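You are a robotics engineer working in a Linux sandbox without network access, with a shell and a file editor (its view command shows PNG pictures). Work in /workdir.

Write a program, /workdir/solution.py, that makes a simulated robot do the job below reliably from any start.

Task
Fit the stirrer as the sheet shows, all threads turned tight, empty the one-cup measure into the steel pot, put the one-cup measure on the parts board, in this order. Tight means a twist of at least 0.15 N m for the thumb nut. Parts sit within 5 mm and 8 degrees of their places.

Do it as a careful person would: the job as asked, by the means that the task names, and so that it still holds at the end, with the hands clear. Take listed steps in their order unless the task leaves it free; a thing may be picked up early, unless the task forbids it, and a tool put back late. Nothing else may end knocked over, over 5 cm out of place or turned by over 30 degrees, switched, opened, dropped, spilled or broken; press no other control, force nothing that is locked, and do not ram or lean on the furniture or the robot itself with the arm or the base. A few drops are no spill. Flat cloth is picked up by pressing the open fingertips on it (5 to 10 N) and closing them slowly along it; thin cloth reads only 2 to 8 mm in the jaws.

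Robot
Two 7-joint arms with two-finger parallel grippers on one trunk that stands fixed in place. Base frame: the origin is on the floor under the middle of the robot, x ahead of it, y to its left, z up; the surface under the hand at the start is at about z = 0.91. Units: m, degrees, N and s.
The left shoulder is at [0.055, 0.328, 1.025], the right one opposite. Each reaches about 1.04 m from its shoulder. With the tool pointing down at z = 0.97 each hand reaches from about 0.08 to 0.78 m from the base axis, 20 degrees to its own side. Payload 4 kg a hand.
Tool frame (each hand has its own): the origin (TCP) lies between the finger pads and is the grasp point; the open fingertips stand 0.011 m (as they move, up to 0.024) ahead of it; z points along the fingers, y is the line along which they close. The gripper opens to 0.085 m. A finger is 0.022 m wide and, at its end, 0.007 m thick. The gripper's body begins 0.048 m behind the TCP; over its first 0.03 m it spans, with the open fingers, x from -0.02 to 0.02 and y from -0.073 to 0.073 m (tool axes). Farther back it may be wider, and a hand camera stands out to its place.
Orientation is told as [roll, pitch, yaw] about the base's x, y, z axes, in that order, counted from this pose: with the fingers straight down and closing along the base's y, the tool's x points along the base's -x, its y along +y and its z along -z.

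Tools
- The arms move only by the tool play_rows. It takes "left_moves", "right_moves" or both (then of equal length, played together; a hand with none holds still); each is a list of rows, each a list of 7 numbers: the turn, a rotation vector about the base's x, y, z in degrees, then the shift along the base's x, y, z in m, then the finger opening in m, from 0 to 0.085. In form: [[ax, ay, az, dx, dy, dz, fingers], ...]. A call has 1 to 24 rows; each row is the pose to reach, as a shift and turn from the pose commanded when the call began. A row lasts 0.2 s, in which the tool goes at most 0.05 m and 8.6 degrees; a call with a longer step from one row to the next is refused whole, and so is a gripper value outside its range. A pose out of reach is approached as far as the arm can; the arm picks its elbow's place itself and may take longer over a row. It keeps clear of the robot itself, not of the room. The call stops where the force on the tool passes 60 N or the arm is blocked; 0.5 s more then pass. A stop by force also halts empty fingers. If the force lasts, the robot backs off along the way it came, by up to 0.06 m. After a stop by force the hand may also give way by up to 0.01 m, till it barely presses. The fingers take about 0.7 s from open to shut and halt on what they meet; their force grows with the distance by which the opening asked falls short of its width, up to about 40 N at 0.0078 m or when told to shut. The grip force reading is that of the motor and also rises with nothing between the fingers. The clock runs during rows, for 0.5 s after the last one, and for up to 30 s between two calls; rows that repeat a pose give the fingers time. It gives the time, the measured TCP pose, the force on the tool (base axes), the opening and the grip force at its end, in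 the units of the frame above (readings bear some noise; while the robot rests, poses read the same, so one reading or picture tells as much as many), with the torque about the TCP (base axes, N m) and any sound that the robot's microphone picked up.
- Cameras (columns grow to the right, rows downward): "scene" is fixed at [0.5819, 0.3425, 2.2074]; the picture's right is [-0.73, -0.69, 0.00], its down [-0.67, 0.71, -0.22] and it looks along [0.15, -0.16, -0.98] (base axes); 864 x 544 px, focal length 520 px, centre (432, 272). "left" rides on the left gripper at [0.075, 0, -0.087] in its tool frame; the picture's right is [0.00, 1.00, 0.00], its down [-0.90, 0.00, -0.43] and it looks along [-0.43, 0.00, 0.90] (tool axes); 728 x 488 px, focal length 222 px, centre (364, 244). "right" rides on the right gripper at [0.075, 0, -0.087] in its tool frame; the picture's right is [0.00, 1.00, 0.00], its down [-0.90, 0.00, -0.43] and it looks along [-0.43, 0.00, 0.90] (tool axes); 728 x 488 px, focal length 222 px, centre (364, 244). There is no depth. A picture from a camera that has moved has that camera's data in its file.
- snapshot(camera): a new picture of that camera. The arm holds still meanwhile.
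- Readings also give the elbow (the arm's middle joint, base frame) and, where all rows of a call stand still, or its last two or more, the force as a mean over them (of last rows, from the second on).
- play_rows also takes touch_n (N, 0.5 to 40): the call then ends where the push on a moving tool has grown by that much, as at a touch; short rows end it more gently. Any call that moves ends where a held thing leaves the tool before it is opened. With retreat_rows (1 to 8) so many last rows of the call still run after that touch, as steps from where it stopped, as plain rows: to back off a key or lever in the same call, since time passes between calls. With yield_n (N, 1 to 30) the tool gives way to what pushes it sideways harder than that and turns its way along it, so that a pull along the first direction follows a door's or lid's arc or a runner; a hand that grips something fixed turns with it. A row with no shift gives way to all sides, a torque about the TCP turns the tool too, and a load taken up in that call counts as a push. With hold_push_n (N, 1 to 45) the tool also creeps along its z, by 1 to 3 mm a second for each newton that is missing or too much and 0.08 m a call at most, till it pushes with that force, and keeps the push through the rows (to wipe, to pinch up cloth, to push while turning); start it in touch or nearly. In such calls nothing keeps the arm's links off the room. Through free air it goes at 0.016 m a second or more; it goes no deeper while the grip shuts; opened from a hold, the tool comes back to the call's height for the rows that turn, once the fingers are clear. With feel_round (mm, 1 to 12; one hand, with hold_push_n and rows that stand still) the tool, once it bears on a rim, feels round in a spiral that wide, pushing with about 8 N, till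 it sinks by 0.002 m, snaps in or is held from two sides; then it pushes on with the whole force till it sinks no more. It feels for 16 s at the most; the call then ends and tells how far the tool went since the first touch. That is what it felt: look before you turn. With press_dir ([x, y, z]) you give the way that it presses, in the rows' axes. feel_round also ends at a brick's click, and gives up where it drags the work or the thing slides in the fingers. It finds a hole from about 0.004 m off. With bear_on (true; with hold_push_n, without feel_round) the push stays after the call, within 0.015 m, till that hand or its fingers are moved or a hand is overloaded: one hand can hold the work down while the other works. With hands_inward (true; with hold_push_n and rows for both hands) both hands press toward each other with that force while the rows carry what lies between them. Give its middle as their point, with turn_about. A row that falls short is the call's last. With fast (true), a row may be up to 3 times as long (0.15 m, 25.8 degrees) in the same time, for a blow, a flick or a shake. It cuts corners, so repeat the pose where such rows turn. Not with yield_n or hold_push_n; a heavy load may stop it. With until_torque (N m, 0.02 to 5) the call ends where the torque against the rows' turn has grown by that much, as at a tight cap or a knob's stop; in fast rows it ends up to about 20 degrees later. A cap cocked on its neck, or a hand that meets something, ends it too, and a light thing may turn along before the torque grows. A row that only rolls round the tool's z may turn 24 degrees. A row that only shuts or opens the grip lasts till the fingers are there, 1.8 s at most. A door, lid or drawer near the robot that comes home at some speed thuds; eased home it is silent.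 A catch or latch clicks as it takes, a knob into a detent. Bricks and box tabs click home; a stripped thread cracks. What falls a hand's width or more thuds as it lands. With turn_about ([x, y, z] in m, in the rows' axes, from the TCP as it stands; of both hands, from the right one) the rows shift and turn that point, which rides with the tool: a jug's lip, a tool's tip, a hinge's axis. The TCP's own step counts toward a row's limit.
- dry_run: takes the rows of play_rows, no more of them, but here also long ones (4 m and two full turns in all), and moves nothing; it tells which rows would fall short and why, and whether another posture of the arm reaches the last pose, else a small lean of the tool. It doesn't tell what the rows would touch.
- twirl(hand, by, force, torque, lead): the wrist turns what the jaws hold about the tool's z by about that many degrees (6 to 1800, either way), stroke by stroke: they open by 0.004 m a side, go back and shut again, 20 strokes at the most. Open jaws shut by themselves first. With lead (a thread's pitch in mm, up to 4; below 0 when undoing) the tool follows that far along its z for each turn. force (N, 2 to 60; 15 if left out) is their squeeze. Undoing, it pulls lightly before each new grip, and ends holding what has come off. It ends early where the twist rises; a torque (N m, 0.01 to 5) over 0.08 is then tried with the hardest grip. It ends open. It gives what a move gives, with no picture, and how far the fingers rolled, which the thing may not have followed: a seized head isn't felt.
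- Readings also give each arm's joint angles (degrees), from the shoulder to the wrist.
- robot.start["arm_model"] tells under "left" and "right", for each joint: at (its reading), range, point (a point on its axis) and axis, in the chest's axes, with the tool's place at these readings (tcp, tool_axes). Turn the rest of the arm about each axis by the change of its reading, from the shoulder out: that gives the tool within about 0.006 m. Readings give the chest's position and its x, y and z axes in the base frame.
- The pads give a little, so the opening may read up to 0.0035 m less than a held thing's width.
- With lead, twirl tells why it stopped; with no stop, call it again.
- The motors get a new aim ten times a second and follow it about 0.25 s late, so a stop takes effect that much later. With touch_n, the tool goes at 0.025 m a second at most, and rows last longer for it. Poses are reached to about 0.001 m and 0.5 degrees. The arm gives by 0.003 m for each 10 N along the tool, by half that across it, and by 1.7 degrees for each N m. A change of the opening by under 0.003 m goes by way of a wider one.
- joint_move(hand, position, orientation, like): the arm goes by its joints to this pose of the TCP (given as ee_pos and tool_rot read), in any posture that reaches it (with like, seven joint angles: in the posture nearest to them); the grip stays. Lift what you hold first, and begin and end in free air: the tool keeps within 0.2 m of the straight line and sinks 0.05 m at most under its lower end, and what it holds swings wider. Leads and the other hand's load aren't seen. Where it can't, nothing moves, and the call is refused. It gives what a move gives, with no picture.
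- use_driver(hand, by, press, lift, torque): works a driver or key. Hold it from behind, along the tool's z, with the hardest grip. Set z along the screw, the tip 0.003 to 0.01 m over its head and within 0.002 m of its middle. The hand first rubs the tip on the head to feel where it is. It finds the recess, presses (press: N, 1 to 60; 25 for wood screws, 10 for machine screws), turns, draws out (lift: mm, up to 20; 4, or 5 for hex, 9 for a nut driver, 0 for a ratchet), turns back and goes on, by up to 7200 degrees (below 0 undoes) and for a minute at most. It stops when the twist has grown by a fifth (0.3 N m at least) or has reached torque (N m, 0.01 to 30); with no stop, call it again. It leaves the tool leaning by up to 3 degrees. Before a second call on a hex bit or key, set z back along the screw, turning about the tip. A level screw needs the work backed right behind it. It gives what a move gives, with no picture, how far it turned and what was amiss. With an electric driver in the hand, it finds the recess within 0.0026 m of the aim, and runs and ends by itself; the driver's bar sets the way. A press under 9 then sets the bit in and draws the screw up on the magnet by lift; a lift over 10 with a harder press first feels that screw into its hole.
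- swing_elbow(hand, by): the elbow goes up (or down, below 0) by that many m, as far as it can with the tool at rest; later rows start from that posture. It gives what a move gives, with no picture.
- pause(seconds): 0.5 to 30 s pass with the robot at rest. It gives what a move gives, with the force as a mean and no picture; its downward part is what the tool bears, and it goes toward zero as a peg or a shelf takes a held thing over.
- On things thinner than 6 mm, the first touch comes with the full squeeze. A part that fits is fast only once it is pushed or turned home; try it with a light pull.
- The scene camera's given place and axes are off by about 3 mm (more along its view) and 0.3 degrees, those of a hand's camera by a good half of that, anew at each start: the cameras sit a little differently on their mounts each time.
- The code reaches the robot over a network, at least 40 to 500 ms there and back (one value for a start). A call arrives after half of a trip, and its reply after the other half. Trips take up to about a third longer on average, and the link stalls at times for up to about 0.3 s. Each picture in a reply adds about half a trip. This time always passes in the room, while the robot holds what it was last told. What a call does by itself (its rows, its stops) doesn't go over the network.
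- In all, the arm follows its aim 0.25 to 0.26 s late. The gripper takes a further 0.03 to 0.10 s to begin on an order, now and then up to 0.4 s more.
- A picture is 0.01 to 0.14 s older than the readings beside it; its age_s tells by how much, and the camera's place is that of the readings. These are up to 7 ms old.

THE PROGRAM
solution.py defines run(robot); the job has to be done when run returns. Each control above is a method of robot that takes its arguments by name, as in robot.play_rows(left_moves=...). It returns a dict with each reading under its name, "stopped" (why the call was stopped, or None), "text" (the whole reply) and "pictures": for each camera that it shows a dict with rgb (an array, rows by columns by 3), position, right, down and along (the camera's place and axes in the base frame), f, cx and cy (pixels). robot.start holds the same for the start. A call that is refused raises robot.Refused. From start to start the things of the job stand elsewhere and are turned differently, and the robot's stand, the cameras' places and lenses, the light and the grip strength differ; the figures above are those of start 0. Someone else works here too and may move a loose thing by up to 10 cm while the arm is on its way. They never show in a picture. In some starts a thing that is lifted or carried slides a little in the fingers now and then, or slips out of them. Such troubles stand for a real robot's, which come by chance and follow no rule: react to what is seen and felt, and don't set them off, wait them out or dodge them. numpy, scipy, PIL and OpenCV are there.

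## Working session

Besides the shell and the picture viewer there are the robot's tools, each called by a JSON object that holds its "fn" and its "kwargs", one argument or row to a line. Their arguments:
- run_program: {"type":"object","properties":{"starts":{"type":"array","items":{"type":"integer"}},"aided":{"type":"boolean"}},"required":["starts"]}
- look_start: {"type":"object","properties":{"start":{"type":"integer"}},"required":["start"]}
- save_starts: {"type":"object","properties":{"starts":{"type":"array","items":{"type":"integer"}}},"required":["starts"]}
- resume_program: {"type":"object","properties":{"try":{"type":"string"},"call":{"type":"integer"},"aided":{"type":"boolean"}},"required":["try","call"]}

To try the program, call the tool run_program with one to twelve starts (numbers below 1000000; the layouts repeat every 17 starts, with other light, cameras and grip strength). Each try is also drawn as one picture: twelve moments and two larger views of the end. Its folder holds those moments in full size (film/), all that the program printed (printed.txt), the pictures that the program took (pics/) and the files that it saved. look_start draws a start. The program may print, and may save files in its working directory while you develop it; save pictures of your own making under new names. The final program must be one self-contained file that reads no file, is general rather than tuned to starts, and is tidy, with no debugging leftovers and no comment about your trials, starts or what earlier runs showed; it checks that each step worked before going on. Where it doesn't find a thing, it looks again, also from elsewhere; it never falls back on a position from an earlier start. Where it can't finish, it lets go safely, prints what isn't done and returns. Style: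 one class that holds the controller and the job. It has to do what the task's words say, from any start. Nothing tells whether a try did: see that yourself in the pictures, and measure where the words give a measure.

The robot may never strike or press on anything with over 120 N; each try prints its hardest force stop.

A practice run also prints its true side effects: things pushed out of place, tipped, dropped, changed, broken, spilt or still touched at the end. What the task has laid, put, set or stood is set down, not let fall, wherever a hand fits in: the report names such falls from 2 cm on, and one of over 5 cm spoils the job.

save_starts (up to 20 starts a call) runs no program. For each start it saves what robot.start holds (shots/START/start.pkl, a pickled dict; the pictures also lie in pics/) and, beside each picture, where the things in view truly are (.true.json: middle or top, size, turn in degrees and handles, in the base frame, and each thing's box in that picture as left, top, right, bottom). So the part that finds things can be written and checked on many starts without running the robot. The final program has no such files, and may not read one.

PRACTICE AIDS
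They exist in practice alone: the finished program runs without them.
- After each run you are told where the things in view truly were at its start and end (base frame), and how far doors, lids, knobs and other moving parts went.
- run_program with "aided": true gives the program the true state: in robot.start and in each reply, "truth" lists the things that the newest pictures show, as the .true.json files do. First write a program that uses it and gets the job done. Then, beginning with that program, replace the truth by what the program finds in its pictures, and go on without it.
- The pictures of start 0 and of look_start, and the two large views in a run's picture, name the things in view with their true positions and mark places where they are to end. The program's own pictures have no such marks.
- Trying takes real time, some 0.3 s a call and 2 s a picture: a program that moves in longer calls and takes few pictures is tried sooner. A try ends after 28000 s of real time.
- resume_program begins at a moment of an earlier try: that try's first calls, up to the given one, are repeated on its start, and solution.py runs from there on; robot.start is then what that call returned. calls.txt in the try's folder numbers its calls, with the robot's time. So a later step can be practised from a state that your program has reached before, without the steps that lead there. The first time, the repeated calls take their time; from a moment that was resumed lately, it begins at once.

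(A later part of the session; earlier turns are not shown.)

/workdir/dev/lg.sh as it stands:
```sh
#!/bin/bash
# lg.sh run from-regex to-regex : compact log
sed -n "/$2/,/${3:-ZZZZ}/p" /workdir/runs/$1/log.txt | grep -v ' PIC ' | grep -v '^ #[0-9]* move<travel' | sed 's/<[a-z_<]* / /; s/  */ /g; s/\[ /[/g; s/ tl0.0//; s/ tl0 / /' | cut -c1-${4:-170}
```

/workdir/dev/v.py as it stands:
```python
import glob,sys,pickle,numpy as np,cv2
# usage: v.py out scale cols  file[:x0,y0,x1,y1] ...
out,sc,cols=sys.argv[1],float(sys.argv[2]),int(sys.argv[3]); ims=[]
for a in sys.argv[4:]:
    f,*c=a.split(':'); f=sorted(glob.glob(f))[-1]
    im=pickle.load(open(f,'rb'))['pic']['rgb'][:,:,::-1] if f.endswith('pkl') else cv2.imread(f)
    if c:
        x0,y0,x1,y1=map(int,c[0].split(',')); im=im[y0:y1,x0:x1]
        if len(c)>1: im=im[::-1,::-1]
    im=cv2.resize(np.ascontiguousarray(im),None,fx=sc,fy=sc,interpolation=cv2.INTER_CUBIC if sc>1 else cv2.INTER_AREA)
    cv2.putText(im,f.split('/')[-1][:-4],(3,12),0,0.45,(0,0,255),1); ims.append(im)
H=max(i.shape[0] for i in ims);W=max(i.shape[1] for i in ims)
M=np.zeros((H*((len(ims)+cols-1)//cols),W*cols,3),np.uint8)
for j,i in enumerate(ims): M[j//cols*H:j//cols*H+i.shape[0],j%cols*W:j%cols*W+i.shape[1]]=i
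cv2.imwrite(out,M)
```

```bash
cd /workdir; dev/lg.sh 032_start109 '== fit_crank' | grep -v ' tighten_nut ' | grep -v -E '^ #[0-9]+ (move|fingers)' | cut -c1-150; dev/lg.sh 032_start109 '== tighten_nut' '== align' | tail -22
```

```text
== fit_crank from call 56
 > crank [0.3545 -0.0774 0.926 ] y-82.2 sc0.83 sh0.90 TRUE [0.3542 -0.0775] y-82 z0.918-0.962
 > crank [0.3543 -0.0776 0.926 ] y-82.0 sc0.87 sh0.98 TRUE [0.3542 -0.0775] y-82 z0.918-0.962
 #62 lower t135 [0.3487 -0.0786 0.9634] az8.3 tl40.0 F [0.0, 0.4, -0.3] T 0.02 w 0.0453
 > crank [0.3542 -0.0777 0.926 ] y-81.9 sc0.64 sh1.00 TRUE [0.3542 -0.0775] y-82 z0.918-0.962
 > held crank [0.6946 0.1612 1.1143] y-59.9 tl1.3 sc0.00 sh0.90 TRUE [0.6944 0.1613] y-60 z1.107-1.152
 > pot [0.6697 0.2001 1.046 ] y0.0 sc0.61 sh0.76 TRUE [0.6696 0.2009] y-64 z0.928-1.072
 #72 settle t151 [0.69 0.1595 1.1305] az29.5 tl39.8 F [1.1, -0.4, -0.9] T 0.0 w 0.0226
 #73 settle t153 [0.6889 0.1586 1.1308] az29.4 tl39.8 F [-0.4, 0.1, -0.8] T 0.01 w 0.0226
 #74 settle t155 [0.6903 0.1595 1.131 ] az29.4 tl39.8 F [-0.8, 1.3, 0.5] T -0.01 w 0.0226
 #75 settle t156 [0.6889 0.1584 1.1306] az29.4 tl39.8 F [-0.7, 0.1, -0.4] T -0.02 w 0.0226
 #76 lower t162 [0.6886 0.1582 1.1062] az29.5 tl39.8 F [-0.2, -0.4, -1.4] T 0.0 w 0.0226
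 #77 lower t164 [0.6885 0.1584 1.1062] az29.4 tl39.8 F [-0.7, -0.5, 0.4] T 0.0 w 0.0226 stopped in row 4 TOUCH
 > stud [0.6694 0.2013 1.081 ] y0.0 sc0.97 sh1.00 TRUE [0.669 0.201] y-62 z0.933-1.081
 truth:
== fit_nut from call 81
 > nut [0.3678 -0.1367 0.934 ] y0.0 sc0.88 sh1.00 TRUE [0.368 -0.137] y-90 z0.918-0.934
 > nut [0.3678 -0.1369 0.934 ] y0.0 sc0.92 sh1.00 TRUE [0.368 -0.137] y-90 z0.918-0.934
 #87 lower t182 [0.3667 -0.133 0.949 ] az-70.3 tl40.1 F [0.0, -0.1, -0.3] T 0.04 w 0.0452
 > nut [0.3676 -0.1368 0.934 ] y0.0 sc0.89 sh0.81 TRUE [0.368 -0.137] y-90 z0.918-0.934
 > pot [0.6695 0.2005 1.046 ] y0.0 sc0.59 sh0.65 TRUE [0.6696 0.2009] y-64 z0.928-1.072
 #97 settle t198 [0.6644 0.1988 1.1155] az24.9 tl40.0 F [0.0, 0.9, 0.0] T -0.01 w 0.0251
 #98 settle t200 [0.6632 0.1991 1.1148] az25.0 tl40.0 F [0.2, -1.1, 0.6] T 0.04 w 0.0251
 #99 lower t203 [0.6643 0.1991 1.107 ] az24.9 tl40.1 F [0.2, 0.1, -0.5] T -0.01 w 0.0251 stopped in row 12 TOUCH
 #100 fit_nut t206 [0.6656 0.206 1.1064] az-47.1 tl40.5 F [0.0, 1.8, 7.2] T 0.07 w 0.0251
 truth:
 truth: 
 pot TRUE [0.6706 0.1999] y-64 z0.928-1.072 
 paddle TRUE [0.67 0.202] y-60 z0.933-1.081 
 bridge TRUE [0.67 0.201] y27 z1.036-1.056 
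 crank TRUE [0.6858 0.1587] y-70 z1.063-1.107 
 nut TRUE [0.67 0.202] y-6 z1.071-1.087 
 thermometer TRUE [0.374 -0.209] y-90 tl2 z0.917-1.043 
 cup TRUE [0.3877 0.3007] y68 z0.910-0.962
== align_stirrer from call 140
 > pot [0.6709 0.2002 1.046 ] y0.0 sc0.54 sh0.82 TRUE [0.6706 0.1999] y-64 z0.928-1.072
 > bridge [0.6703 0.2013 1.056 ] y27.1 sc0.76 sh0.80 TRUE [0.67 0.201] y27 z1.036-1.056
 > crank [0.7696 0.3146 1.071 ] y35.1 sc0.31 sh0.19 TRUE [0.6858 0.1587] y-70 z1.063-1.107
!! MISSED crank
 #145 align_stirrer t421 [0.6646 0.201 1.1012] az-8.2 tl39.6 F [-0.7, -0.4, 0.7] T -0.05 w 0.0255
 > pot [0.6711 0.2002 1.046 ] y0.0 sc0.53 sh0.79 TRUE [0.6706 0.1999] y-64 z0.928-1.072
 > bridge [0.6705 0.2015 1.056 ] y27.1 sc0.75 sh0.80 TRUE [0.67 0.201] y27 z1.036-1.056
 > crank [0.7705 0.315 1.071 ] y35.5 sc0.31 sh0.21 TRUE [0.6913 0.1598] y-63 z1.063-1.107
!! MISSED crank
 truth: 
 pot TRUE [0.6706 0.1999] y-64 z0.928-1.072 
 paddle TRUE [0.67 0.2 ] y-52 z0.933-1.081 
 bridge TRUE [0.67 0.201] y27 z1.036-1.056 
 crank TRUE [0.6913 0.1598] y-63 z1.063-1.107 
 nut TRUE [0.67 0.2 ] y2 z1.071-1.087 
 thermometer TRUE [0.374 -0.209] y-90 tl2 z0.917-1.043 
 cup TRUE [0.3877 0.3007] y68 z0.910-0.962
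== fit_thermometer from call 149
 > bridge [0.6704 0.2016 1.056 ] y27.0 sc0.65 sh1.00 TRUE [0.67 0.201] y27 z1.036-1.056
 > hole [0.7415 0.2379 1.056 ] y0.0 sc0.13 sh1.00 TRUE [0.7413 0.2373] y27 z1.036-1.056
 > thermometer [0.3756 -0.212 1.0361] y0.0 sc0.74 sh0.96 TRUE [0.374 -0.209] y-90 tl2 z0.917-1.043
 > thermometer [0.3756 -0.2098 1.041 ] y0.0 sc0.88 sh1.00 TRUE [0.374 -0.209] y-90 tl2 z0.917-1.043
 #157 lower t440 [0.3706 -0.2036 1.0505] az-55.2 tl46.0 F [-0.3, 0.2, -0.9] T 0.02 w 0.0605
 > thermometer [0.3757 -0.21 1.041 ] y0.0 sc0.89 sh0.96 TRUE [0.374 -0.209] y-90 tl2 z0.917-1.043
 > held thermometer [0.5553 -0.0503 1.1892] y54.5 tl0.1 sc0.00 sh0.69 TRUE [0.554 -0.052] y-32 tl2 z1.065-1.191
 > stem [0.5509 -0.0494 1.0671] y-0.2 tl134.1 sc17.64 sh4.30 TRUE [0.554 -0.052] y-32 tl2 z1.066-1.192
 > stem [0.5465 -0.0518 1.0665] y-69.6 tl133.9 sc13.43 sh6.40 TRUE [0.551 -0.053] y-101 tl2 z1.066-1.191
 #173 settle t472 [0.7363 0.238 1.1941] az-11.9 tl48.6 F [-0.2, 0.3, 0.0] T -0.03 w 0.0375
 #174 lower t477 [0.7358 0.238 1.1757] az-11.9 tl48.5 F [0.8, -0.2, 0.2] T -0.01 w 0.0375
 #175 lower t481 [0.7371 0.2373 1.094 ] az-11.9 tl48.6 F [-0.1, 0.9, -1.1] T 0.0 w 0.0375
 #176 lower t484 [0.7365 0.2372 1.0849] az-11.9 tl48.5 F [0.6, -0.6, 0.6] T -0.01 w 0.0375 stopped in row 13 TOUCH
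 truth:
== empty_cup from call 178
 > cup [0.3879 0.302 0.957 ] y66.2 sc0.88 sh0.84 TRUE [0.3877 0.3007] y68 z0.910-0.962
 > cup [0.3883 0.3013 0.962 ] y68.1 sc0.83 sh0.78 TRUE [0.3877 0.3007] y68 z0.910-0.962
 #184 lower t515 [0.4135 0.3649 0.9623] az68.3 tl0.2 F [0.1, -0.2, 0.1] T -0.03 w 0.0452
 > cup [0.3874 0.2967 0.962 ] y68.7 sc0.50 sh0.64 TRUE [0.3877 0.3007] y68 z0.910-0.962
 > cup [0.3879 0.3006 0.962 ] y68.1 sc0.73 sh0.69 TRUE [0.3877 0.3007] y68 z0.910-0.962
 #189 lower t525 [0.4145 0.3636 0.9614] az68.2 tl0.2 F [0.6, 0.7, 0.2] T -0.01 w 0.0452
 > cup [0.3875 0.3003 0.962 ] y67.9 sc0.57 sh0.72 TRUE [0.3877 0.3007] y68 z0.910-0.962
 #193 take_cup t530 [0.3833 0.3689 0.9618] az91.9 tl0.3 F [0.3, -0.1, 0.8] T -0.03 w 0.018
 > cup [0.3859 0.302 0.962 ] y92.2 sc0.78 sh0.90 TRUE [0.3855 0.3005] y92 z0.910-0.962
 #200 lower t550 [0.3836 0.3698 0.962 ] az-87.9 tl54.9 F [0.1, 0.3, 0.1] T -0.02 w 0.0447
 > cup [0.3861 0.302 0.962 ] y92.1 sc0.81 sh0.88 TRUE [0.3855 0.3005] y92 z0.910-0.962
 > held cup [0.6189 0.2972 1.1476] y-143.8 tl0.4 sc0.00 sh0.62 TRUE [0.6222 0.2996] y-144 z1.092-1.145
 > pot [0.671 0.1997 1.046 ] y0.0 sc0.28 sh0.51 TRUE [0.6706 0.1999] y-64 z0.928-1.072
!! MISSED pot
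 #209 empty_cup t568 [0.5737 0.2756 1.1203] az-35.9 tl70.9 F [0.3, 0.0, -2.0] T 0.0 w 0.0181
 #210 empty_cup t574 [0.5792 0.2428 1.1398] az-132.8 tl80.0 F [0.0, 0.1, -0.4] T 0.0 w 0.0181
 #211 empty_cup t576 [0.5786 0.2327 1.1402] az-138.4 tl82.2 F [0.1, -0.6, -1.0] T 0.02 w 0.0181
 #213 empty_cup t582 [0.5692 0.2597 1.1231] az36.3 tl55.0 F [-0.2, -0.2, -1.3] T 0.0 w 0.0181
 truth:
== put_cup from call 213
!! put_cup RuntimeError('the cup left the fingers')
 truth: 
 pot TRUE [0.6706 0.1999] y-64 z0.928-1.072 
 paddle TRUE [0.671 0.201] y-53 z0.933-1.081 
 bridge TRUE [0.671 0.202] y27 z1.036-1.056 
 crank TRUE [0.6923 0.1598] y-63 z1.063-1.107 
 nut TRUE [0.671 0.201] y1 z1.071-1.087 
 thermometer TRUE [0.742 0.237] y-43 z0.952-1.076 
 cup TRUE [0.4091 0.013 ] y119 tl13 z0.896-0.987
 #128 tighten_nut t374 [0.6644 0.1994 1.1011] az24.3 tl40.0 F [0.2, 0.2, -0.1] T -0.07 w 0.0364
 #129 tighten_nut t380 [0.6634 0.198 1.1017] az24.2 tl39.7 F [-0.4, -0.6, 0.0] T 0.0 w 0.0356
 #130 tighten_nut t386 [0.6643 0.1982 1.1018] az24.4 tl40.0 F [-1.3, -0.8, 0.4] T 0.07 w 0.0364
 #131 tighten_nut t393 [0.6638 0.2001 1.1013] az24.5 tl39.9 F [0.4, -0.7, 0.7] T 0.01 w 0.0356
 #132 tighten_nut t399 [0.6637 0.1994 1.1014] az24.3 tl40.3 F [-0.5, 0.6, 0.2] T 0.01 w 0.0359
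 #133 tighten_nut t402 [0.6651 0.2029 1.1006] az-18.1 tl41.0 F [0.8, -1.5, 0.7] T -0.06 w 0.0252 stopped in row 9 TORQUE
 #134 fingers t403 [0.6649 0.2029 1.1005] az-18.2 tl41.0 F [-0.2, 0.0, 0.6] T 0.01 w 0.0362
 #135 move t406 [0.6642 0.1994 1.1037] az24.6 tl40.3 F [-0.7, 0.3, -0.7] T -0.01 w 0.0362
 #136 fingers t407 [0.6643 0.1992 1.1037] az24.5 tl40.3 F [0.8, 0.2, 0.1] T -0.01 w 0.0255
 #137 tighten_nut t408 [0.6643 0.1993 1.1036] az24.5 tl40.7 F [-2.7, 0.6, 16.1] T -0.03 w 0.0255
 #138 tighten_nut t410 [0.6642 0.1998 1.1036] az19.8 tl40.7 F [0.1, 0.3, 0.4] T 0.02 w 0.0255 stopped in row 4 TORQUE
 #139 fingers t411 [0.6652 0.1993 1.1032] az19.9 tl40.7 F [-0.5, -0.7, -1.4] T 0.07 w 0.0362
 #140 move t413 [0.6646 0.1997 1.1541] az19.8 tl40.7 F [0.5, 0.5, 0.5] T 0.02 w 0.0362
 truth: 
 pot TRUE [0.6706 0.1999] y-64 z0.928-1.072 
 paddle TRUE [0.67 0.202] y-60 z0.933-1.081 
 bridge TRUE [0.67 0.201] y27 z1.036-1.056 
 crank TRUE [0.6858 0.1587] y-70 z1.063-1.107 
 nut TRUE [0.67 0.202] y-6 z1.071-1.087 
 thermometer TRUE [0.374 -0.209] y-90 tl2 z0.917-1.043 
 cup TRUE [0.3877 0.3007] y68 z0.910-0.962
== align_stirrer from call 140
```

View /workdir/runs/032_start104/film.png

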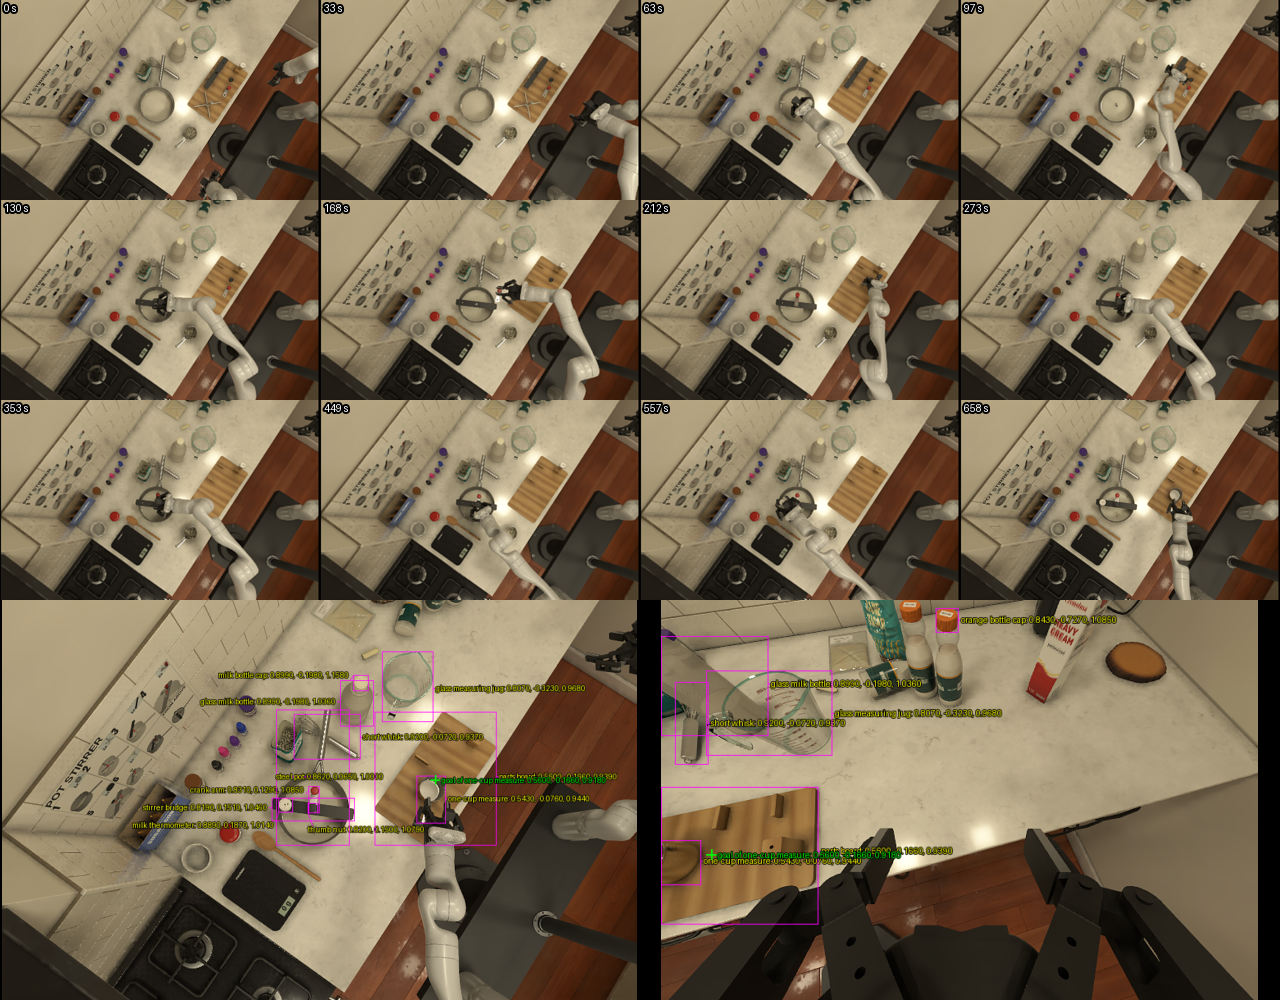

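```bash
cd /workdir; tail -16 runs/032_start109/log.txt | grep '#' | cut -c1-400; tail -5 runs/032_start109/calls.txt; python3 - <<'EOF'
import pickle
d=pickle.load(open('runs/032_start109/p216.pkl','rb')); print(d['text'][:100]); print({k:v for k,v in d.items() if k.startswith('left')})
EOF
python3 dev/v.py /tmp/a.png 0.8 2 'runs/032_start109/p207.pkl' 'runs/032_start109/p212.pkl' 'runs/032_start109/p216.pkl' 'runs/032_start109/p142.pkl'
```

```text
 #212 PIC left
 #213 empty_cup  t582 [0.5692 0.2597 1.1231] az36.3 tl55.0 F [-0.2, -0.2, -1.3] T 0.0 w 0.0181
 #214 move<travel<put_cup  t588 [0.3758 0.0679 1.0331] az-65.2 tl54.9 F [-0.1, 0.4, -0.9] T 0.01 w 0.0181
 #215 move<travel<put_cup  t590 [0.3753 0.0671 0.9877] az-65.2 tl54.9 F [-0.1, -0.8, 0.7] T 0.02 w 0.0001
 #216 PIC left
212 576.5 s snapshot
213 581.6 s play_rows
214 588.3 s play_rows
215 589.7 s play_rows
216 589.9 s snapshot
taken
{'left_ee_pos': [0.3753, 0.0671, 0.9877], 'left_tool_rot': [0.1, 54.9, 114.9], 'left_ft_force': [-0.1, -0.8, 0.7], 'left_wrist_torque': [0.02, 0.01, 0.02], 'left_gripper_width': 0.0001, 'left_finger_force': 23.6, 'left_joint angles': [31.3, 8.3, 25.6, 143.8, -98.7, 48.2, 143.7], 'left_elbow': [0.1166, 0.3009, 1.4394], "left joints allow a turn about the tool's z of": [30.0, -320.0]}
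```

View /tmp/a.png

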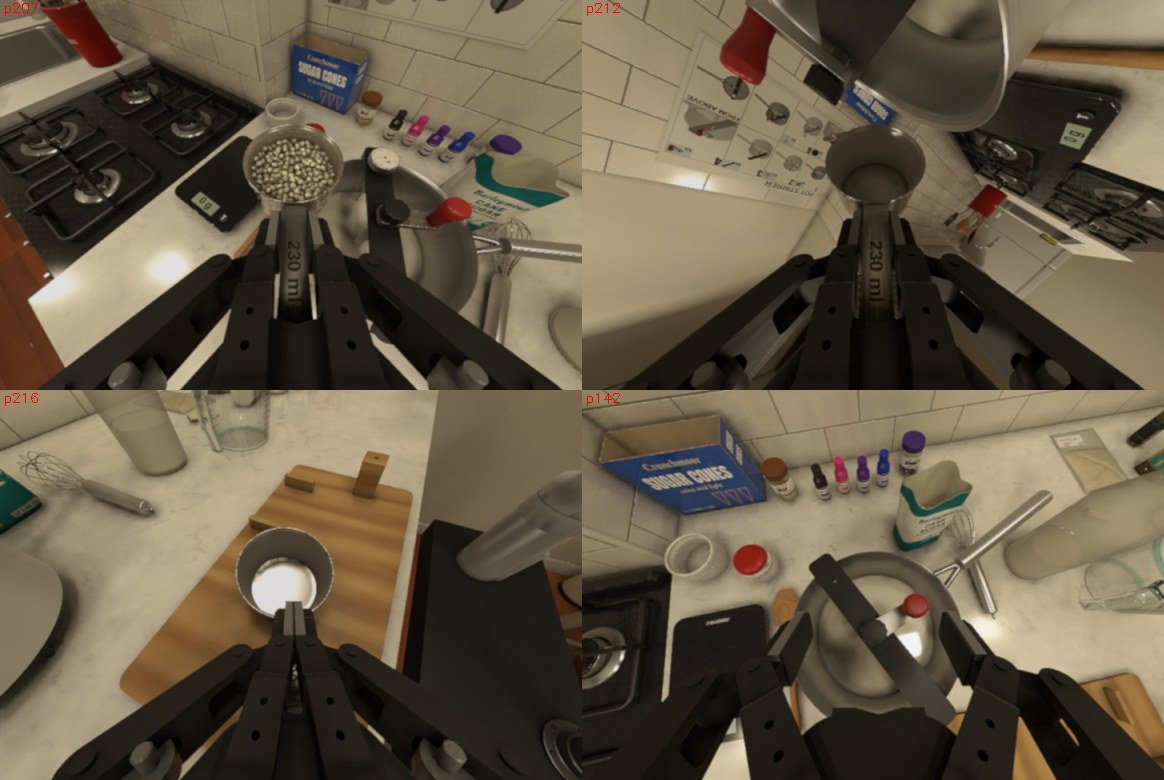

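```bash
cd /workdir; cat dev/e21.py | head -60; echo; cut -c1-220 runs/026_start0/log.txt | head -50; dev/lg.sh 032_start104 '== tighten_nut' '== fit_therm' | tail -36 | grep -v -E 'thermometer|cup|pot TRUE' | cut -c1-150
```

```text
def run(robot):
    s=Dev(robot); stud=vec(.772,.150,0); s.mount['left']=(MOUNT_AT+[.0004,-.0002,-.0025],turn([-.02,0,.06])@MOUNT_AXES)
    def st(n):
        v=s.look(name=n); s.log('>>',n,'az',round(azimuth_of(v['tool']),1),[(k[:6],s.T[k]['yaw'],s.T[k]['tilt'],s.T[k]['foot_top_z'][0]) for k in('thumb nut','crank arm','stirring paddle')])
    s.rows([(np.zeros(3),np.zeros(3))]*3,hold_push_n=1,press_dir=[0,0,-1]); s.fingers(.04)
    stud=s.c('thumb nut',0)
    R=lean(0,42); s.move(stud-.006*heading(0)+1.105*UP,R); s.move(stud-.006*heading(0)+1.0965*UP,R,rest=1); s.fingers(0.0); st('g')
    s.rows([(np.zeros(3),-UP*.0135*k) for k in(1,2,2)])
    def arc(by):
        p=s.pose()[0]
        return s.rows([(UP*by*k,stud+yaw(by*k)@(p-stud)-p) for k in(.25,.5,.75,1,1,1,1)])
    for i in range(10):
        o=arc(-4); st('t')
        if abs(o['left_wrist_torque'][2])>.4: break
    for i in range(12):
        o=arc(3); st('b')

  #1 play l t 517.4 [0.766, 0.1512, 1.0967] [-0.1, 40.7, 158.1] F [0.2, -0.5, 4.6] T [-0.04, -0.22, 0.06] w 0.0253 39.8 q [1, 33, -18, 68, 7, 40, 5]
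  #2 play l t 519.4 [0.7659, 0.1512, 1.0966] [-0.1, 40.7, 158.1] F [0.3, -0.1, -0.7] T [-0.01, -0.02, 0.01] w 0.0399 0.2 q [1, 33, -18, 68, 7, 40, 5]
  #3 play l t 521.6 [0.7675, 0.1493, 1.1004] [0.2, 41.4, -179.8] F [0.6, 0.3, 0.2] T [-0.03, -0.02, -0.03] w 0.0399 0.0 q [20, 32, 2, 67, 17, 43, -28]
  #4 play l t 523.0 [0.7676, 0.1479, 1.0966] [-0.3, 41.7, 179.8] F [0.7, 0.1, 0.2] T [0.01, -0.04, 0.0] w 0.0399 0.1 q [21, 32, 2, 68, 18, 42, -29]
  #5 play l t 524.5 [0.7677, 0.1479, 1.0971] [-0.2, 41.8, 179.8] F [0.4, -0.9, 0.6] T [-0.02, 0.0, -0.02] w 0.0256 40.0 q [21, 32, 2, 68, 18, 42, -29]
  #6 pic p001_g
>> g az 0.1 [('thumb ', -39.0, 0, 1.071), ('crank ', -57.0, 0, 1.063), ('stirri', -46.0, 0, 0.933)]
  #7 play l t 526.8 [0.7681, 0.1477, 1.0966] [0.4, 44.0, -179.9] F [-4.5, 1.7, 23.9] T [0.01, 0.0, -0.04] w 0.0256 39.9 q [22, 31, 3, 71, 19, 37, -31]
  #8 play l t 529.2 [0.7684, 0.148, 1.0954] [0.4, 44.1, 176.4] F [0.0, 1.0, 22.6] T [-0.1, -0.18, 0.1] w 0.0256 39.9 q [18, 31, 0, 72, 18, 35, -25]
  #9 pic p002_t
>> t az -3.8 [('thumb ', -39.0, 0, 1.071), ('crank ', -57.0, 0, 1.063), ('stirri', -46.0, 0, 0.933)]
  #10 play l t 532.3 [0.769, 0.1484, 1.0952] [0.7, 44.3, 172.7] F [-0.2, 0.1, 22.8] T [-0.32, -0.13, 0.19] w 0.0256 39.7 q [14, 30, -5, 73, 15, 34, -19]
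  #11 pic p003_t
>> t az -7.8 [('thumb ', -39.0, 0, 1.071), ('crank ', -57.0, 0, 1.063), ('stirri', -46.0, 0, 0.933)]
  #12 play l t 535.4 [0.7696, 0.1486, 1.0952] [0.8, 44.2, 169.1] F [1.7, -0.4, 22.1] T [-0.41, -0.2, 0.31] w 0.0256 40.2 q [10, 31, -9, 73, 13, 33, -13]
  #13 pic p004_t
>> t az -11.4 [('thumb ', -39.0, 0, 1.071), ('crank ', -57.0, 0, 1.063), ('stirri', -46.0, 0, 0.933)]
  #14 play l t 538.5 [0.7699, 0.1487, 1.0951] [0.6, 44.6, 165.0] F [3.1, 0.4, 21.2] T [-0.33, -0.25, 0.36] w 0.0256 39.6 q [6, 31, -13, 73, 11, 32, -6]
  #15 pic p005_t
>> t az -15.3 [('thumb ', -39.0, 0, 1.071), ('crank ', -57.0, 0, 1.063), ('stirri', -46.0, 0, 0.933)]
  #16 play l t 541.6 [0.7705, 0.1486, 1.095] [-0.1, 44.2, 160.1] F [0.9, 0.6, 22.2] T [-0.21, -0.04, 0.07] w 0.0251 40.0 q [2, 32, -18, 72, 9, 33, 1]
  #17 pic p006_t
>> t az -19.7 [('thumb ', -40.0, 0, 1.071), ('crank ', -57.0, 0, 1.063), ('stirri', -46.0, 0, 0.933)]
  #18 play l t 544.6 [0.7705, 0.1488, 1.0949] [-0.5, 44.3, 155.9] F [1.2, 0.5, 23.1] T [-0.22, -0.07, 0.13] w 0.0251 40.2 q [-2, 33, -22, 72, 8, 34, 7]
  #19 pic p007_t
>> t az -23.6 [('thumb ', -44.0, 0, 1.071), ('crank ', -57.0, 0, 1.063), ('stirri', -46.0, 0, 0.933)]
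  #20 play l t 547.7 [0.7706, 0.1491, 1.0949] [-0.7, 44.3, 151.5] F [0.5, 0.0, 23.9] T [-0.2, -0.07, 0.1] w 0.0251 40.1 q [-6, 34, -27, 70, 6, 35, 14]
  #21 pic p008_t
>> t az -28.0 [('thumb ', -48.0, 0, 1.071), ('crank ', -57.0, 0, 1.063), ('stirri', -46.0, 0, 0.933)]
  #22 play l t 550.8 [0.7706, 0.1494, 1.0946] [-1.4, 44.3, 147.3] F [1.4, 2.0, 23.6] T [-0.1, -0.21, 0.08] w 0.0251 39.6 q [-9, 35, -31, 69, 5, 37, 19]
  #23 pic p009_t
>> t az -31.7 [('thumb ', -51.0, 0, 1.071), ('crank ', -58.0, 0, 1.063), ('stirri', -47.0, 0, 0.933)]
  #24 play l t 553.9 [0.7708, 0.1497, 1.0944] [-1.4, 43.9, 143.6] F [2.2, -0.4, 22.5] T [-0.08, -0.15, 0.39] w 0.0251 39.8 q [-11, 37, -34, 67, 4, 39, 24]
  #25 pic p010_t
>> t az -35.4 [('thumb ', -52.0, 0, 1.071), ('crank ', -58.0, 0, 1.063), ('stirri', -47.0, 0, 0.933)]
  #26 play l t 557.0 [0.7707, 0.1499, 1.0942] [-1.6, 44.0, 139.8] F [0.0, 0.3, 23.3] T [-0.01, -0.15, 0.41] w 0.0251 39.7 q [-13, 39, -37, 66, 3, 41, 29]
  #27 pic p011_t
>> t az -39.1 [('thumb ', -53.0, 0, 1.071), ('crank ', -58.0, 0, 1.063), ('stirri', -47.0, 0, 0.933)]
  #28 play l t 560.1 [0.7708, 0.1497, 1.094] [-1.6, 43.8, 141.6] F [0.9, 0.5, 24.4] T [0.02, -0.18, -0.17] w 0.0249 39.8 q [-12, 38, -35, 66, 4, 40, 26]
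  #29 pic p012_b
>> b az -37.2 [('thumb ', -53.0, 0, 1.071), ('crank ', -58.0, 0, 1.063), ('stirri', -47.0, 0, 0.933)]
  #30 play l t 563.2 [0.7707, 0.1495, 1.0938] [-1.5, 44.0, 144.7] F [-0.5, 0.9, 22.3] T [0.1, -0.16, -0.09] w 0.0249 39.3 q [-10, 36, -33, 68, 4, 38, 22]
  #31 pic p013_b
>> b az -34.2 [('thumb ', -51.0, 0, 1.071), ('crank ', -58.0, 0, 1.063), ('stirri', -47.0, 0, 0.933)]
  #32 play l t 566.2 [0.7705, 0.1494, 1.0939] [-1.2, 43.9, 147.5] F [2.0, 0.0, 22.5] T [0.06, -0.07, -0.2] w 0.0249 40.4 q [-8, 36, -30, 69, 5, 37, 19]
  #33 pic p014_b
>> b az -31.6 [('thumb ', -48.0, 0, 1.071), ('crank ', -58.0, 0, 1.063), ('stirri', -47.0, 0, 0.933)]
  #34 play l t 569.3 [0.7703, 0.1492, 1.0938] [-1.0, 43.9, 150.6] F [0.4, 0.6, 23.4] T [-0.05, 0.07, -0.26] w 0.025 39.8 q [-6, 34, -27, 70, 6, 36, 15]
  #35 pic p015_b
>> b az -28.5 [('thumb ', -45.0, 0, 1.071), ('crank ', -56.0, 0, 1.063), ('stirri', -47.0, 0, 0.933)]
 #140 tighten_nut t465 [0.8127 0.1537 1.1004] az-21.4 tl43.1 F [-0.6, 0.1, -0.8] T -0.03 w 0.0252 stopped in row 24 TORQUE
 #141 fingers t466 [0.8127 0.1537 1.1003] az-21.4 tl43.1 F [-0.1, -0.2, 0.7] T 0.0 w 0.0363
 #142 move t468 [0.8126 0.1539 1.1504] az-21.4 tl43.1 F [-0.4, 0.0, 0.2] T -0.02 w 0.0363
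 truth: 
 paddle TRUE [0.818 0.151] y-85 z0.933-1.081 
 bridge TRUE [0.818 0.152] y26 z1.036-1.056 
 crank TRUE [0.814 0.1054] y-95 z1.063-1.107 
 nut TRUE [0.818 0.151] y-35 z1.071-1.087 
== align_stirrer from call 142
 #143 move t470 [0.8185 0.1502 1.1557] az-13.1 tl40.1 F [-0.6, -0.2, -0.6] T 0.01 w 0.0853
 > pot [0.8201 0.1499 1.046 ] y0.0 sc0.53 sh0.67 TRUE [0.8196 0.1499] y-64 z0.928-1.072
 > bridge [0.8178 0.152 1.056 ] y26.3 sc0.72 sh0.83 TRUE [0.818 0.152] y26 z1.036-1.056
 > crank [0.918 0.2645 1.071 ] y35.7 sc0.32 sh0.26 TRUE [0.814 0.1054] y-95 z1.063-1.107
!! MISSED crank
 #145 move t473 [0.8128 0.1542 1.1009] az-29.4 tl42.0 F [0.1, -0.6, -0.4] T -0.01 w 0.0452
 #146 fingers t474 [0.813 0.1542 1.1011] az-29.4 tl42.0 F [0.0, 0.4, 0.2] T 0.03 w 0.0256
 #147 align_stirrer t478 [0.814 0.1501 1.1008] az2.9 tl41.9 F [0.6, -1.1, 0.2] T 0.02 w 0.0256
 #148 fingers t480 [0.8141 0.1499 1.1013] az2.9 tl41.9 F [-0.3, 0.0, -0.1] T 0.01 w 0.0447
 #149 move t482 [0.8141 0.1503 1.1406] az2.8 tl41.9 F [0.2, -0.5, -0.6] T 0.0 w 0.0447
 #150 move t484 [0.8203 0.15 1.1569] az-12.8 tl39.8 F [0.2, 0.3, 0.0] T 0.02 w 0.0847
 > pot [0.8196 0.1506 1.046 ] y0.0 sc0.53 sh0.81 TRUE [0.8206 0.1499] y-64 z0.928-1.072
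 > bridge [0.8187 0.1508 1.056 ] y26.3 sc0.77 sh0.86 TRUE [0.819 0.151] y26 z1.036-1.056
 > crank [0.9212 0.2593 1.071 ] y-103.3 sc0.32 sh0.24 TRUE [0.841 0.1086] y-64 z1.063-1.107
!! MISSED crank
 truth: 
 paddle TRUE [0.82 0.15] y-54 z0.933-1.081 
 bridge TRUE [0.819 0.151] y26 z1.036-1.056 
 crank TRUE [0.841 0.1086] y-64 z1.063-1.107 
 nut TRUE [0.82 0.15] y-4 z1.071-1.087 
```

```bash
cd /workdir; dev/lg.sh 032_start104 '== fit_nut' '== align' | grep -E 'fit_nut|lower|#13[3-9]' | cut -c1-150; python3 - <<'EOF'
import pickle,glob
for f in sorted(glob.glob('runs/01[2-4]_start0/p*_n*.pkl'))+sorted(glob.glob('runs/013*/*pull.pkl'))+['runs/032_start109/p094.pkl']+sorted(glob.glob('runs/032_start104/p09*.pkl')):
    try: d=pickle.load(open(f,'rb'))
    except: continue
    T={t['name']:t for t in d.get('truth',[]) if 'centre' in t}
    print(f[5:],[(k[:6],T[k]['yaw'],T[k]['foot_top_z'][0]) for k in('thumb nut','crank arm','stirring paddle') if k in T])
EOF
grep -c . runs/01[3-6]*/log.txt; for r in 104 109; do dev/lg.sh 032_start$r '== tighten_nut' '== align' | grep -c ' tighten_nut t'; done
```

```text
== fit_nut from call 81
 #87 lower t210 [0.5202 -0.254 0.947 ] az-70.2 tl42.3 F [0.1, 0.9, 0.9] T 0.02 w 0.0449
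 #101 lower t238 [0.8135 0.1499 1.1091] az23.2 tl41.7 F [-0.8, -0.9, 0.7] T 0.03 w 0.0255 stopped in row 11 TOUCH
 #102 fit_nut t241 [0.8139 0.156 1.1083] az-48.8 tl42.1 F [0.3, -1.8, 8.6] T -0.01 w 0.0255
 #133 tighten_nut t438 [0.8137 0.1489 1.101 ] az23.4 tl42.1 F [0.6, -0.2, 1.3] T 0.04 w 0.037
 #134 tighten_nut t445 [0.8114 0.1503 1.1018] az23.2 tl41.8 F [-0.7, -0.4, 0.5] T -0.01 w 0.0367
 #135 tighten_nut t449 [0.8119 0.1554 1.0986] az-25.3 tl43.2 F [0.2, -0.2, 0.0] T -0.03 w 0.0254 stopped in row 9 TORQUE
 #136 fingers t450 [0.812 0.1554 1.0984] az-25.2 tl43.2 F [0.0, -0.1, 1.2] T 0.04 w 0.0362
 #137 move t453 [0.8126 0.1491 1.1035] az23.4 tl42.2 F [-1.1, 0.3, -0.6] T -0.01 w 0.0362
 #138 fingers t454 [0.8128 0.1493 1.1035] az23.4 tl42.2 F [-0.8, 0.7, 0.1] T -0.03 w 0.0263
 #139 tighten_nut t456 [0.8125 0.1494 1.1033] az23.3 tl42.8 F [-0.7, 0.5, 10.9] T 0.04 w 0.0263
012_start0/p014_n0.pkl [('thumb ', -93.0, 0.918), ('crank ', -59.0, 1.049), ('stirri', -58.0, 0.933)]
012_start0/p015_n1.pkl [('thumb ', -93.0, 0.918), ('crank ', -59.0, 1.049), ('stirri', -58.0, 0.933)]
012_start0/p016_n2.pkl [('thumb ', -93.0, 0.918), ('crank ', -59.0, 1.049), ('stirri', -58.0, 0.933)]
012_start0/p017_n3.pkl [('thumb ', -33.0, 1.088), ('crank ', -59.0, 1.049), ('stirri', -58.0, 0.933)]
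013_start0/p001_n3.pkl [('thumb ', -27.0, 1.089), ('crank ', -59.0, 1.049), ('stirri', -58.0, 0.933)]
013_start0/p002_n4.pkl [('thumb ', -28.0, 1.077), ('crank ', -58.0, 1.049), ('stirri', -57.0, 0.933)]
013_start0/p003_n5.pkl [('thumb ', -28.0, 1.077), ('crank ', -58.0, 1.049), ('stirri', -57.0, 0.933)]
013_start0/p004_n6.pkl [('thumb ', -97.0, 1.076), ('crank ', -58.0, 1.049), ('stirri', -57.0, 0.933)]
013_start0/p006_n7.pkl [('thumb ', -97.0, 1.077), ('crank ', -58.0, 1.049), ('stirri', -58.0, 0.933)]
013_start0/p007_n8.pkl [('thumb ', -167.0, 1.076), ('crank ', -60.0, 1.049), ('stirri', -59.0, 0.933)]
013_start0/p008_n8.pkl [('thumb ', 123.0, 1.076), ('crank ', -61.0, 1.049), ('stirri', -60.0, 0.933)]
013_start0/p009_n8.pkl [('thumb ', 53.0, 1.076), ('crank ', -61.0, 1.049), ('stirri', -61.0, 0.933)]
014_start0/p001_n.pkl [('thumb ', -172.0, 1.076), ('crank ', -60.0, 1.049), ('stirri', -60.0, 0.933)]
013_start0/p005_pull.pkl [('thumb ', -97.0, 1.076), ('crank ', -58.0, 1.049), ('stirri', -58.0, 0.933)]
032_start109/p094.pkl [('thumb ', 5.0, 1.125), ('crank ', -62.0, 1.049), ('stirri', -62.0, 0.933)]
032_start104/p094.pkl [('thumb ', 4.0, 1.123), ('crank ', -62.0, 1.049), ('stirri', -62.0, 0.933)]
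runs/013_start0/log.txt:73
runs/014_start0/log.txt:9
runs/015_start0/log.txt:35
runs/016_start0/log.txt:58
33
33
```

```bash
cd /workdir; cut -c1-220 runs/026_start0/log.txt | tail -n +51 | grep -v pic | cut -c1-130; echo; cat dev/e22.py | head -30;  cut -c1-130 runs/027_start0/log.txt | grep -E '>>' | head -40
```

```text
  #36 play l t 572.4 [0.7701, 0.1489, 1.0938] [-1.0, 44.0, 153.7] F [0.4, 1.5, 22.1] T [-0.04, 0.11, -0.24] w 0.025 39.9 q [-3, 33
>> b az -25.5 [('thumb ', -42.0, 0, 1.071), ('crank ', -54.0, 0, 1.063), ('stirri', -46.0, 0, 0.933)]
  #38 play l t 575.5 [0.7698, 0.1489, 1.0939] [-0.7, 44.0, 156.8] F [3.7, 0.8, 21.4] T [-0.04, 0.11, -0.24] w 0.025 39.9 q [-1, 32
>> b az -22.6 [('thumb ', -40.0, 0, 1.071), ('crank ', -51.0, 0, 1.063), ('stirri', -46.0, 0, 0.933)]
  #40 play l t 578.6 [0.7696, 0.1486, 1.0939] [-0.7, 44.1, 159.9] F [0.2, 1.7, 21.1] T [-0.04, 0.08, -0.23] w 0.0251 39.8 q [2, 32
>> b az -19.5 [('thumb ', -37.0, 0, 1.071), ('crank ', -49.0, 0, 1.063), ('stirri', -46.0, 0, 0.933)]
  #42 play l t 581.7 [0.7692, 0.1482, 1.0936] [-0.6, 44.1, 163.1] F [1.0, 0.5, 20.9] T [-0.03, -0.01, -0.19] w 0.0251 40.1 q [6, 3
>> b az -16.3 [('thumb ', -34.0, 0, 1.071), ('crank ', -46.0, 0, 1.063), ('stirri', -46.0, 0, 0.933)]
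  #44 play l t 584.8 [0.7693, 0.148, 1.0936] [-0.4, 44.0, 166.2] F [-1.6, 1.5, 21.8] T [0.11, -0.15, -0.22] w 0.0251 39.7 q [9, 31
>> b az -13.4 [('thumb ', -31.0, 0, 1.071), ('crank ', -43.0, 0, 1.063), ('stirri', -46.0, 0, 0.933)]
  #46 play l t 587.8 [0.7695, 0.1475, 1.0937] [-0.4, 43.9, 169.4] F [-1.6, 1.1, 22.1] T [0.03, 0.1, -0.26] w 0.0252 40.0 q [12, 31
>> b az -10.2 [('thumb ', -28.0, 0, 1.071), ('crank ', -40.0, 0, 1.063), ('stirri', -46.0, 0, 0.933)]
  #48 play l t 590.9 [0.7696, 0.1472, 1.0937] [-0.3, 43.9, 172.0] F [-0.8, 1.5, 22.2] T [-0.02, 0.1, -0.3] w 0.0252 39.5 q [15, 31
>> b az -7.7 [('thumb ', -25.0, 0, 1.071), ('crank ', -38.0, 0, 1.063), ('stirri', -45.0, 0, 0.933)]
  #50 play l t 594.0 [0.7697, 0.1471, 1.0937] [-0.1, 43.8, 175.1] F [-1.6, 1.4, 20.8] T [0.07, 0.03, -0.28] w 0.0252 39.8 q [18, 3
>> b az -4.7 [('thumb ', -22.0, 0, 1.071), ('crank ', -35.0, 0, 1.063), ('stirri', -45.0, 0, 0.933)]

def run(robot):
    s=Dev(robot); stud=vec(.771,.150,0); s.mount['left']=(MOUNT_AT+[.0004,-.0002,-.0025],turn([-.02,0,.06])@MOUNT_AXES)
    def st(n):
        o=s.now; v=s.look(name=n); print(n,'az',round(azimuth_of(v['tool']),1),'z',round(v['tcp'][2],4),o['left_ft_force'],o['left_wrist_torque'][2],o['left_gripper_width'],[s.T[k]['yaw'] for k in('thumb nut','crank arm','stirring paddle')],s.T['crank arm']['tilt'],file=F,flush=True)
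    F=open('t.txt','w'); s.grip['left']=.04; st('0')
    def arc(by):
        p=s.pose()[0]
        return s.rows([(UP*by*k,stud+yaw(by*k)@(p-stud)-p) for k in(.25,.5,.75,1,1,1)])
    for j in range(3):
        stud=s.c('thumb nut',0); a=10
        R=lean(a,40); s.move(stud-.006*heading(a)+1.104*UP,R); s.move(stud-.006*heading(a)+1.103*UP,R,rest=1); s.fingers(0.0); st('g')
        s.rows([(np.zeros(3),-UP*.0115*k) for k in(1,2,2)])
        for i in range(14):
            o=arc(-5); st('t')
            if abs(o['left_wrist_torque'][2])>.38: break
        if i<13: break
        s.rows([(np.zeros(3),UP*.0115*k) for k in(1,2,2)]); s.fingers(.04)
    for i in range(8):
        o=arc(3); st('b')
```

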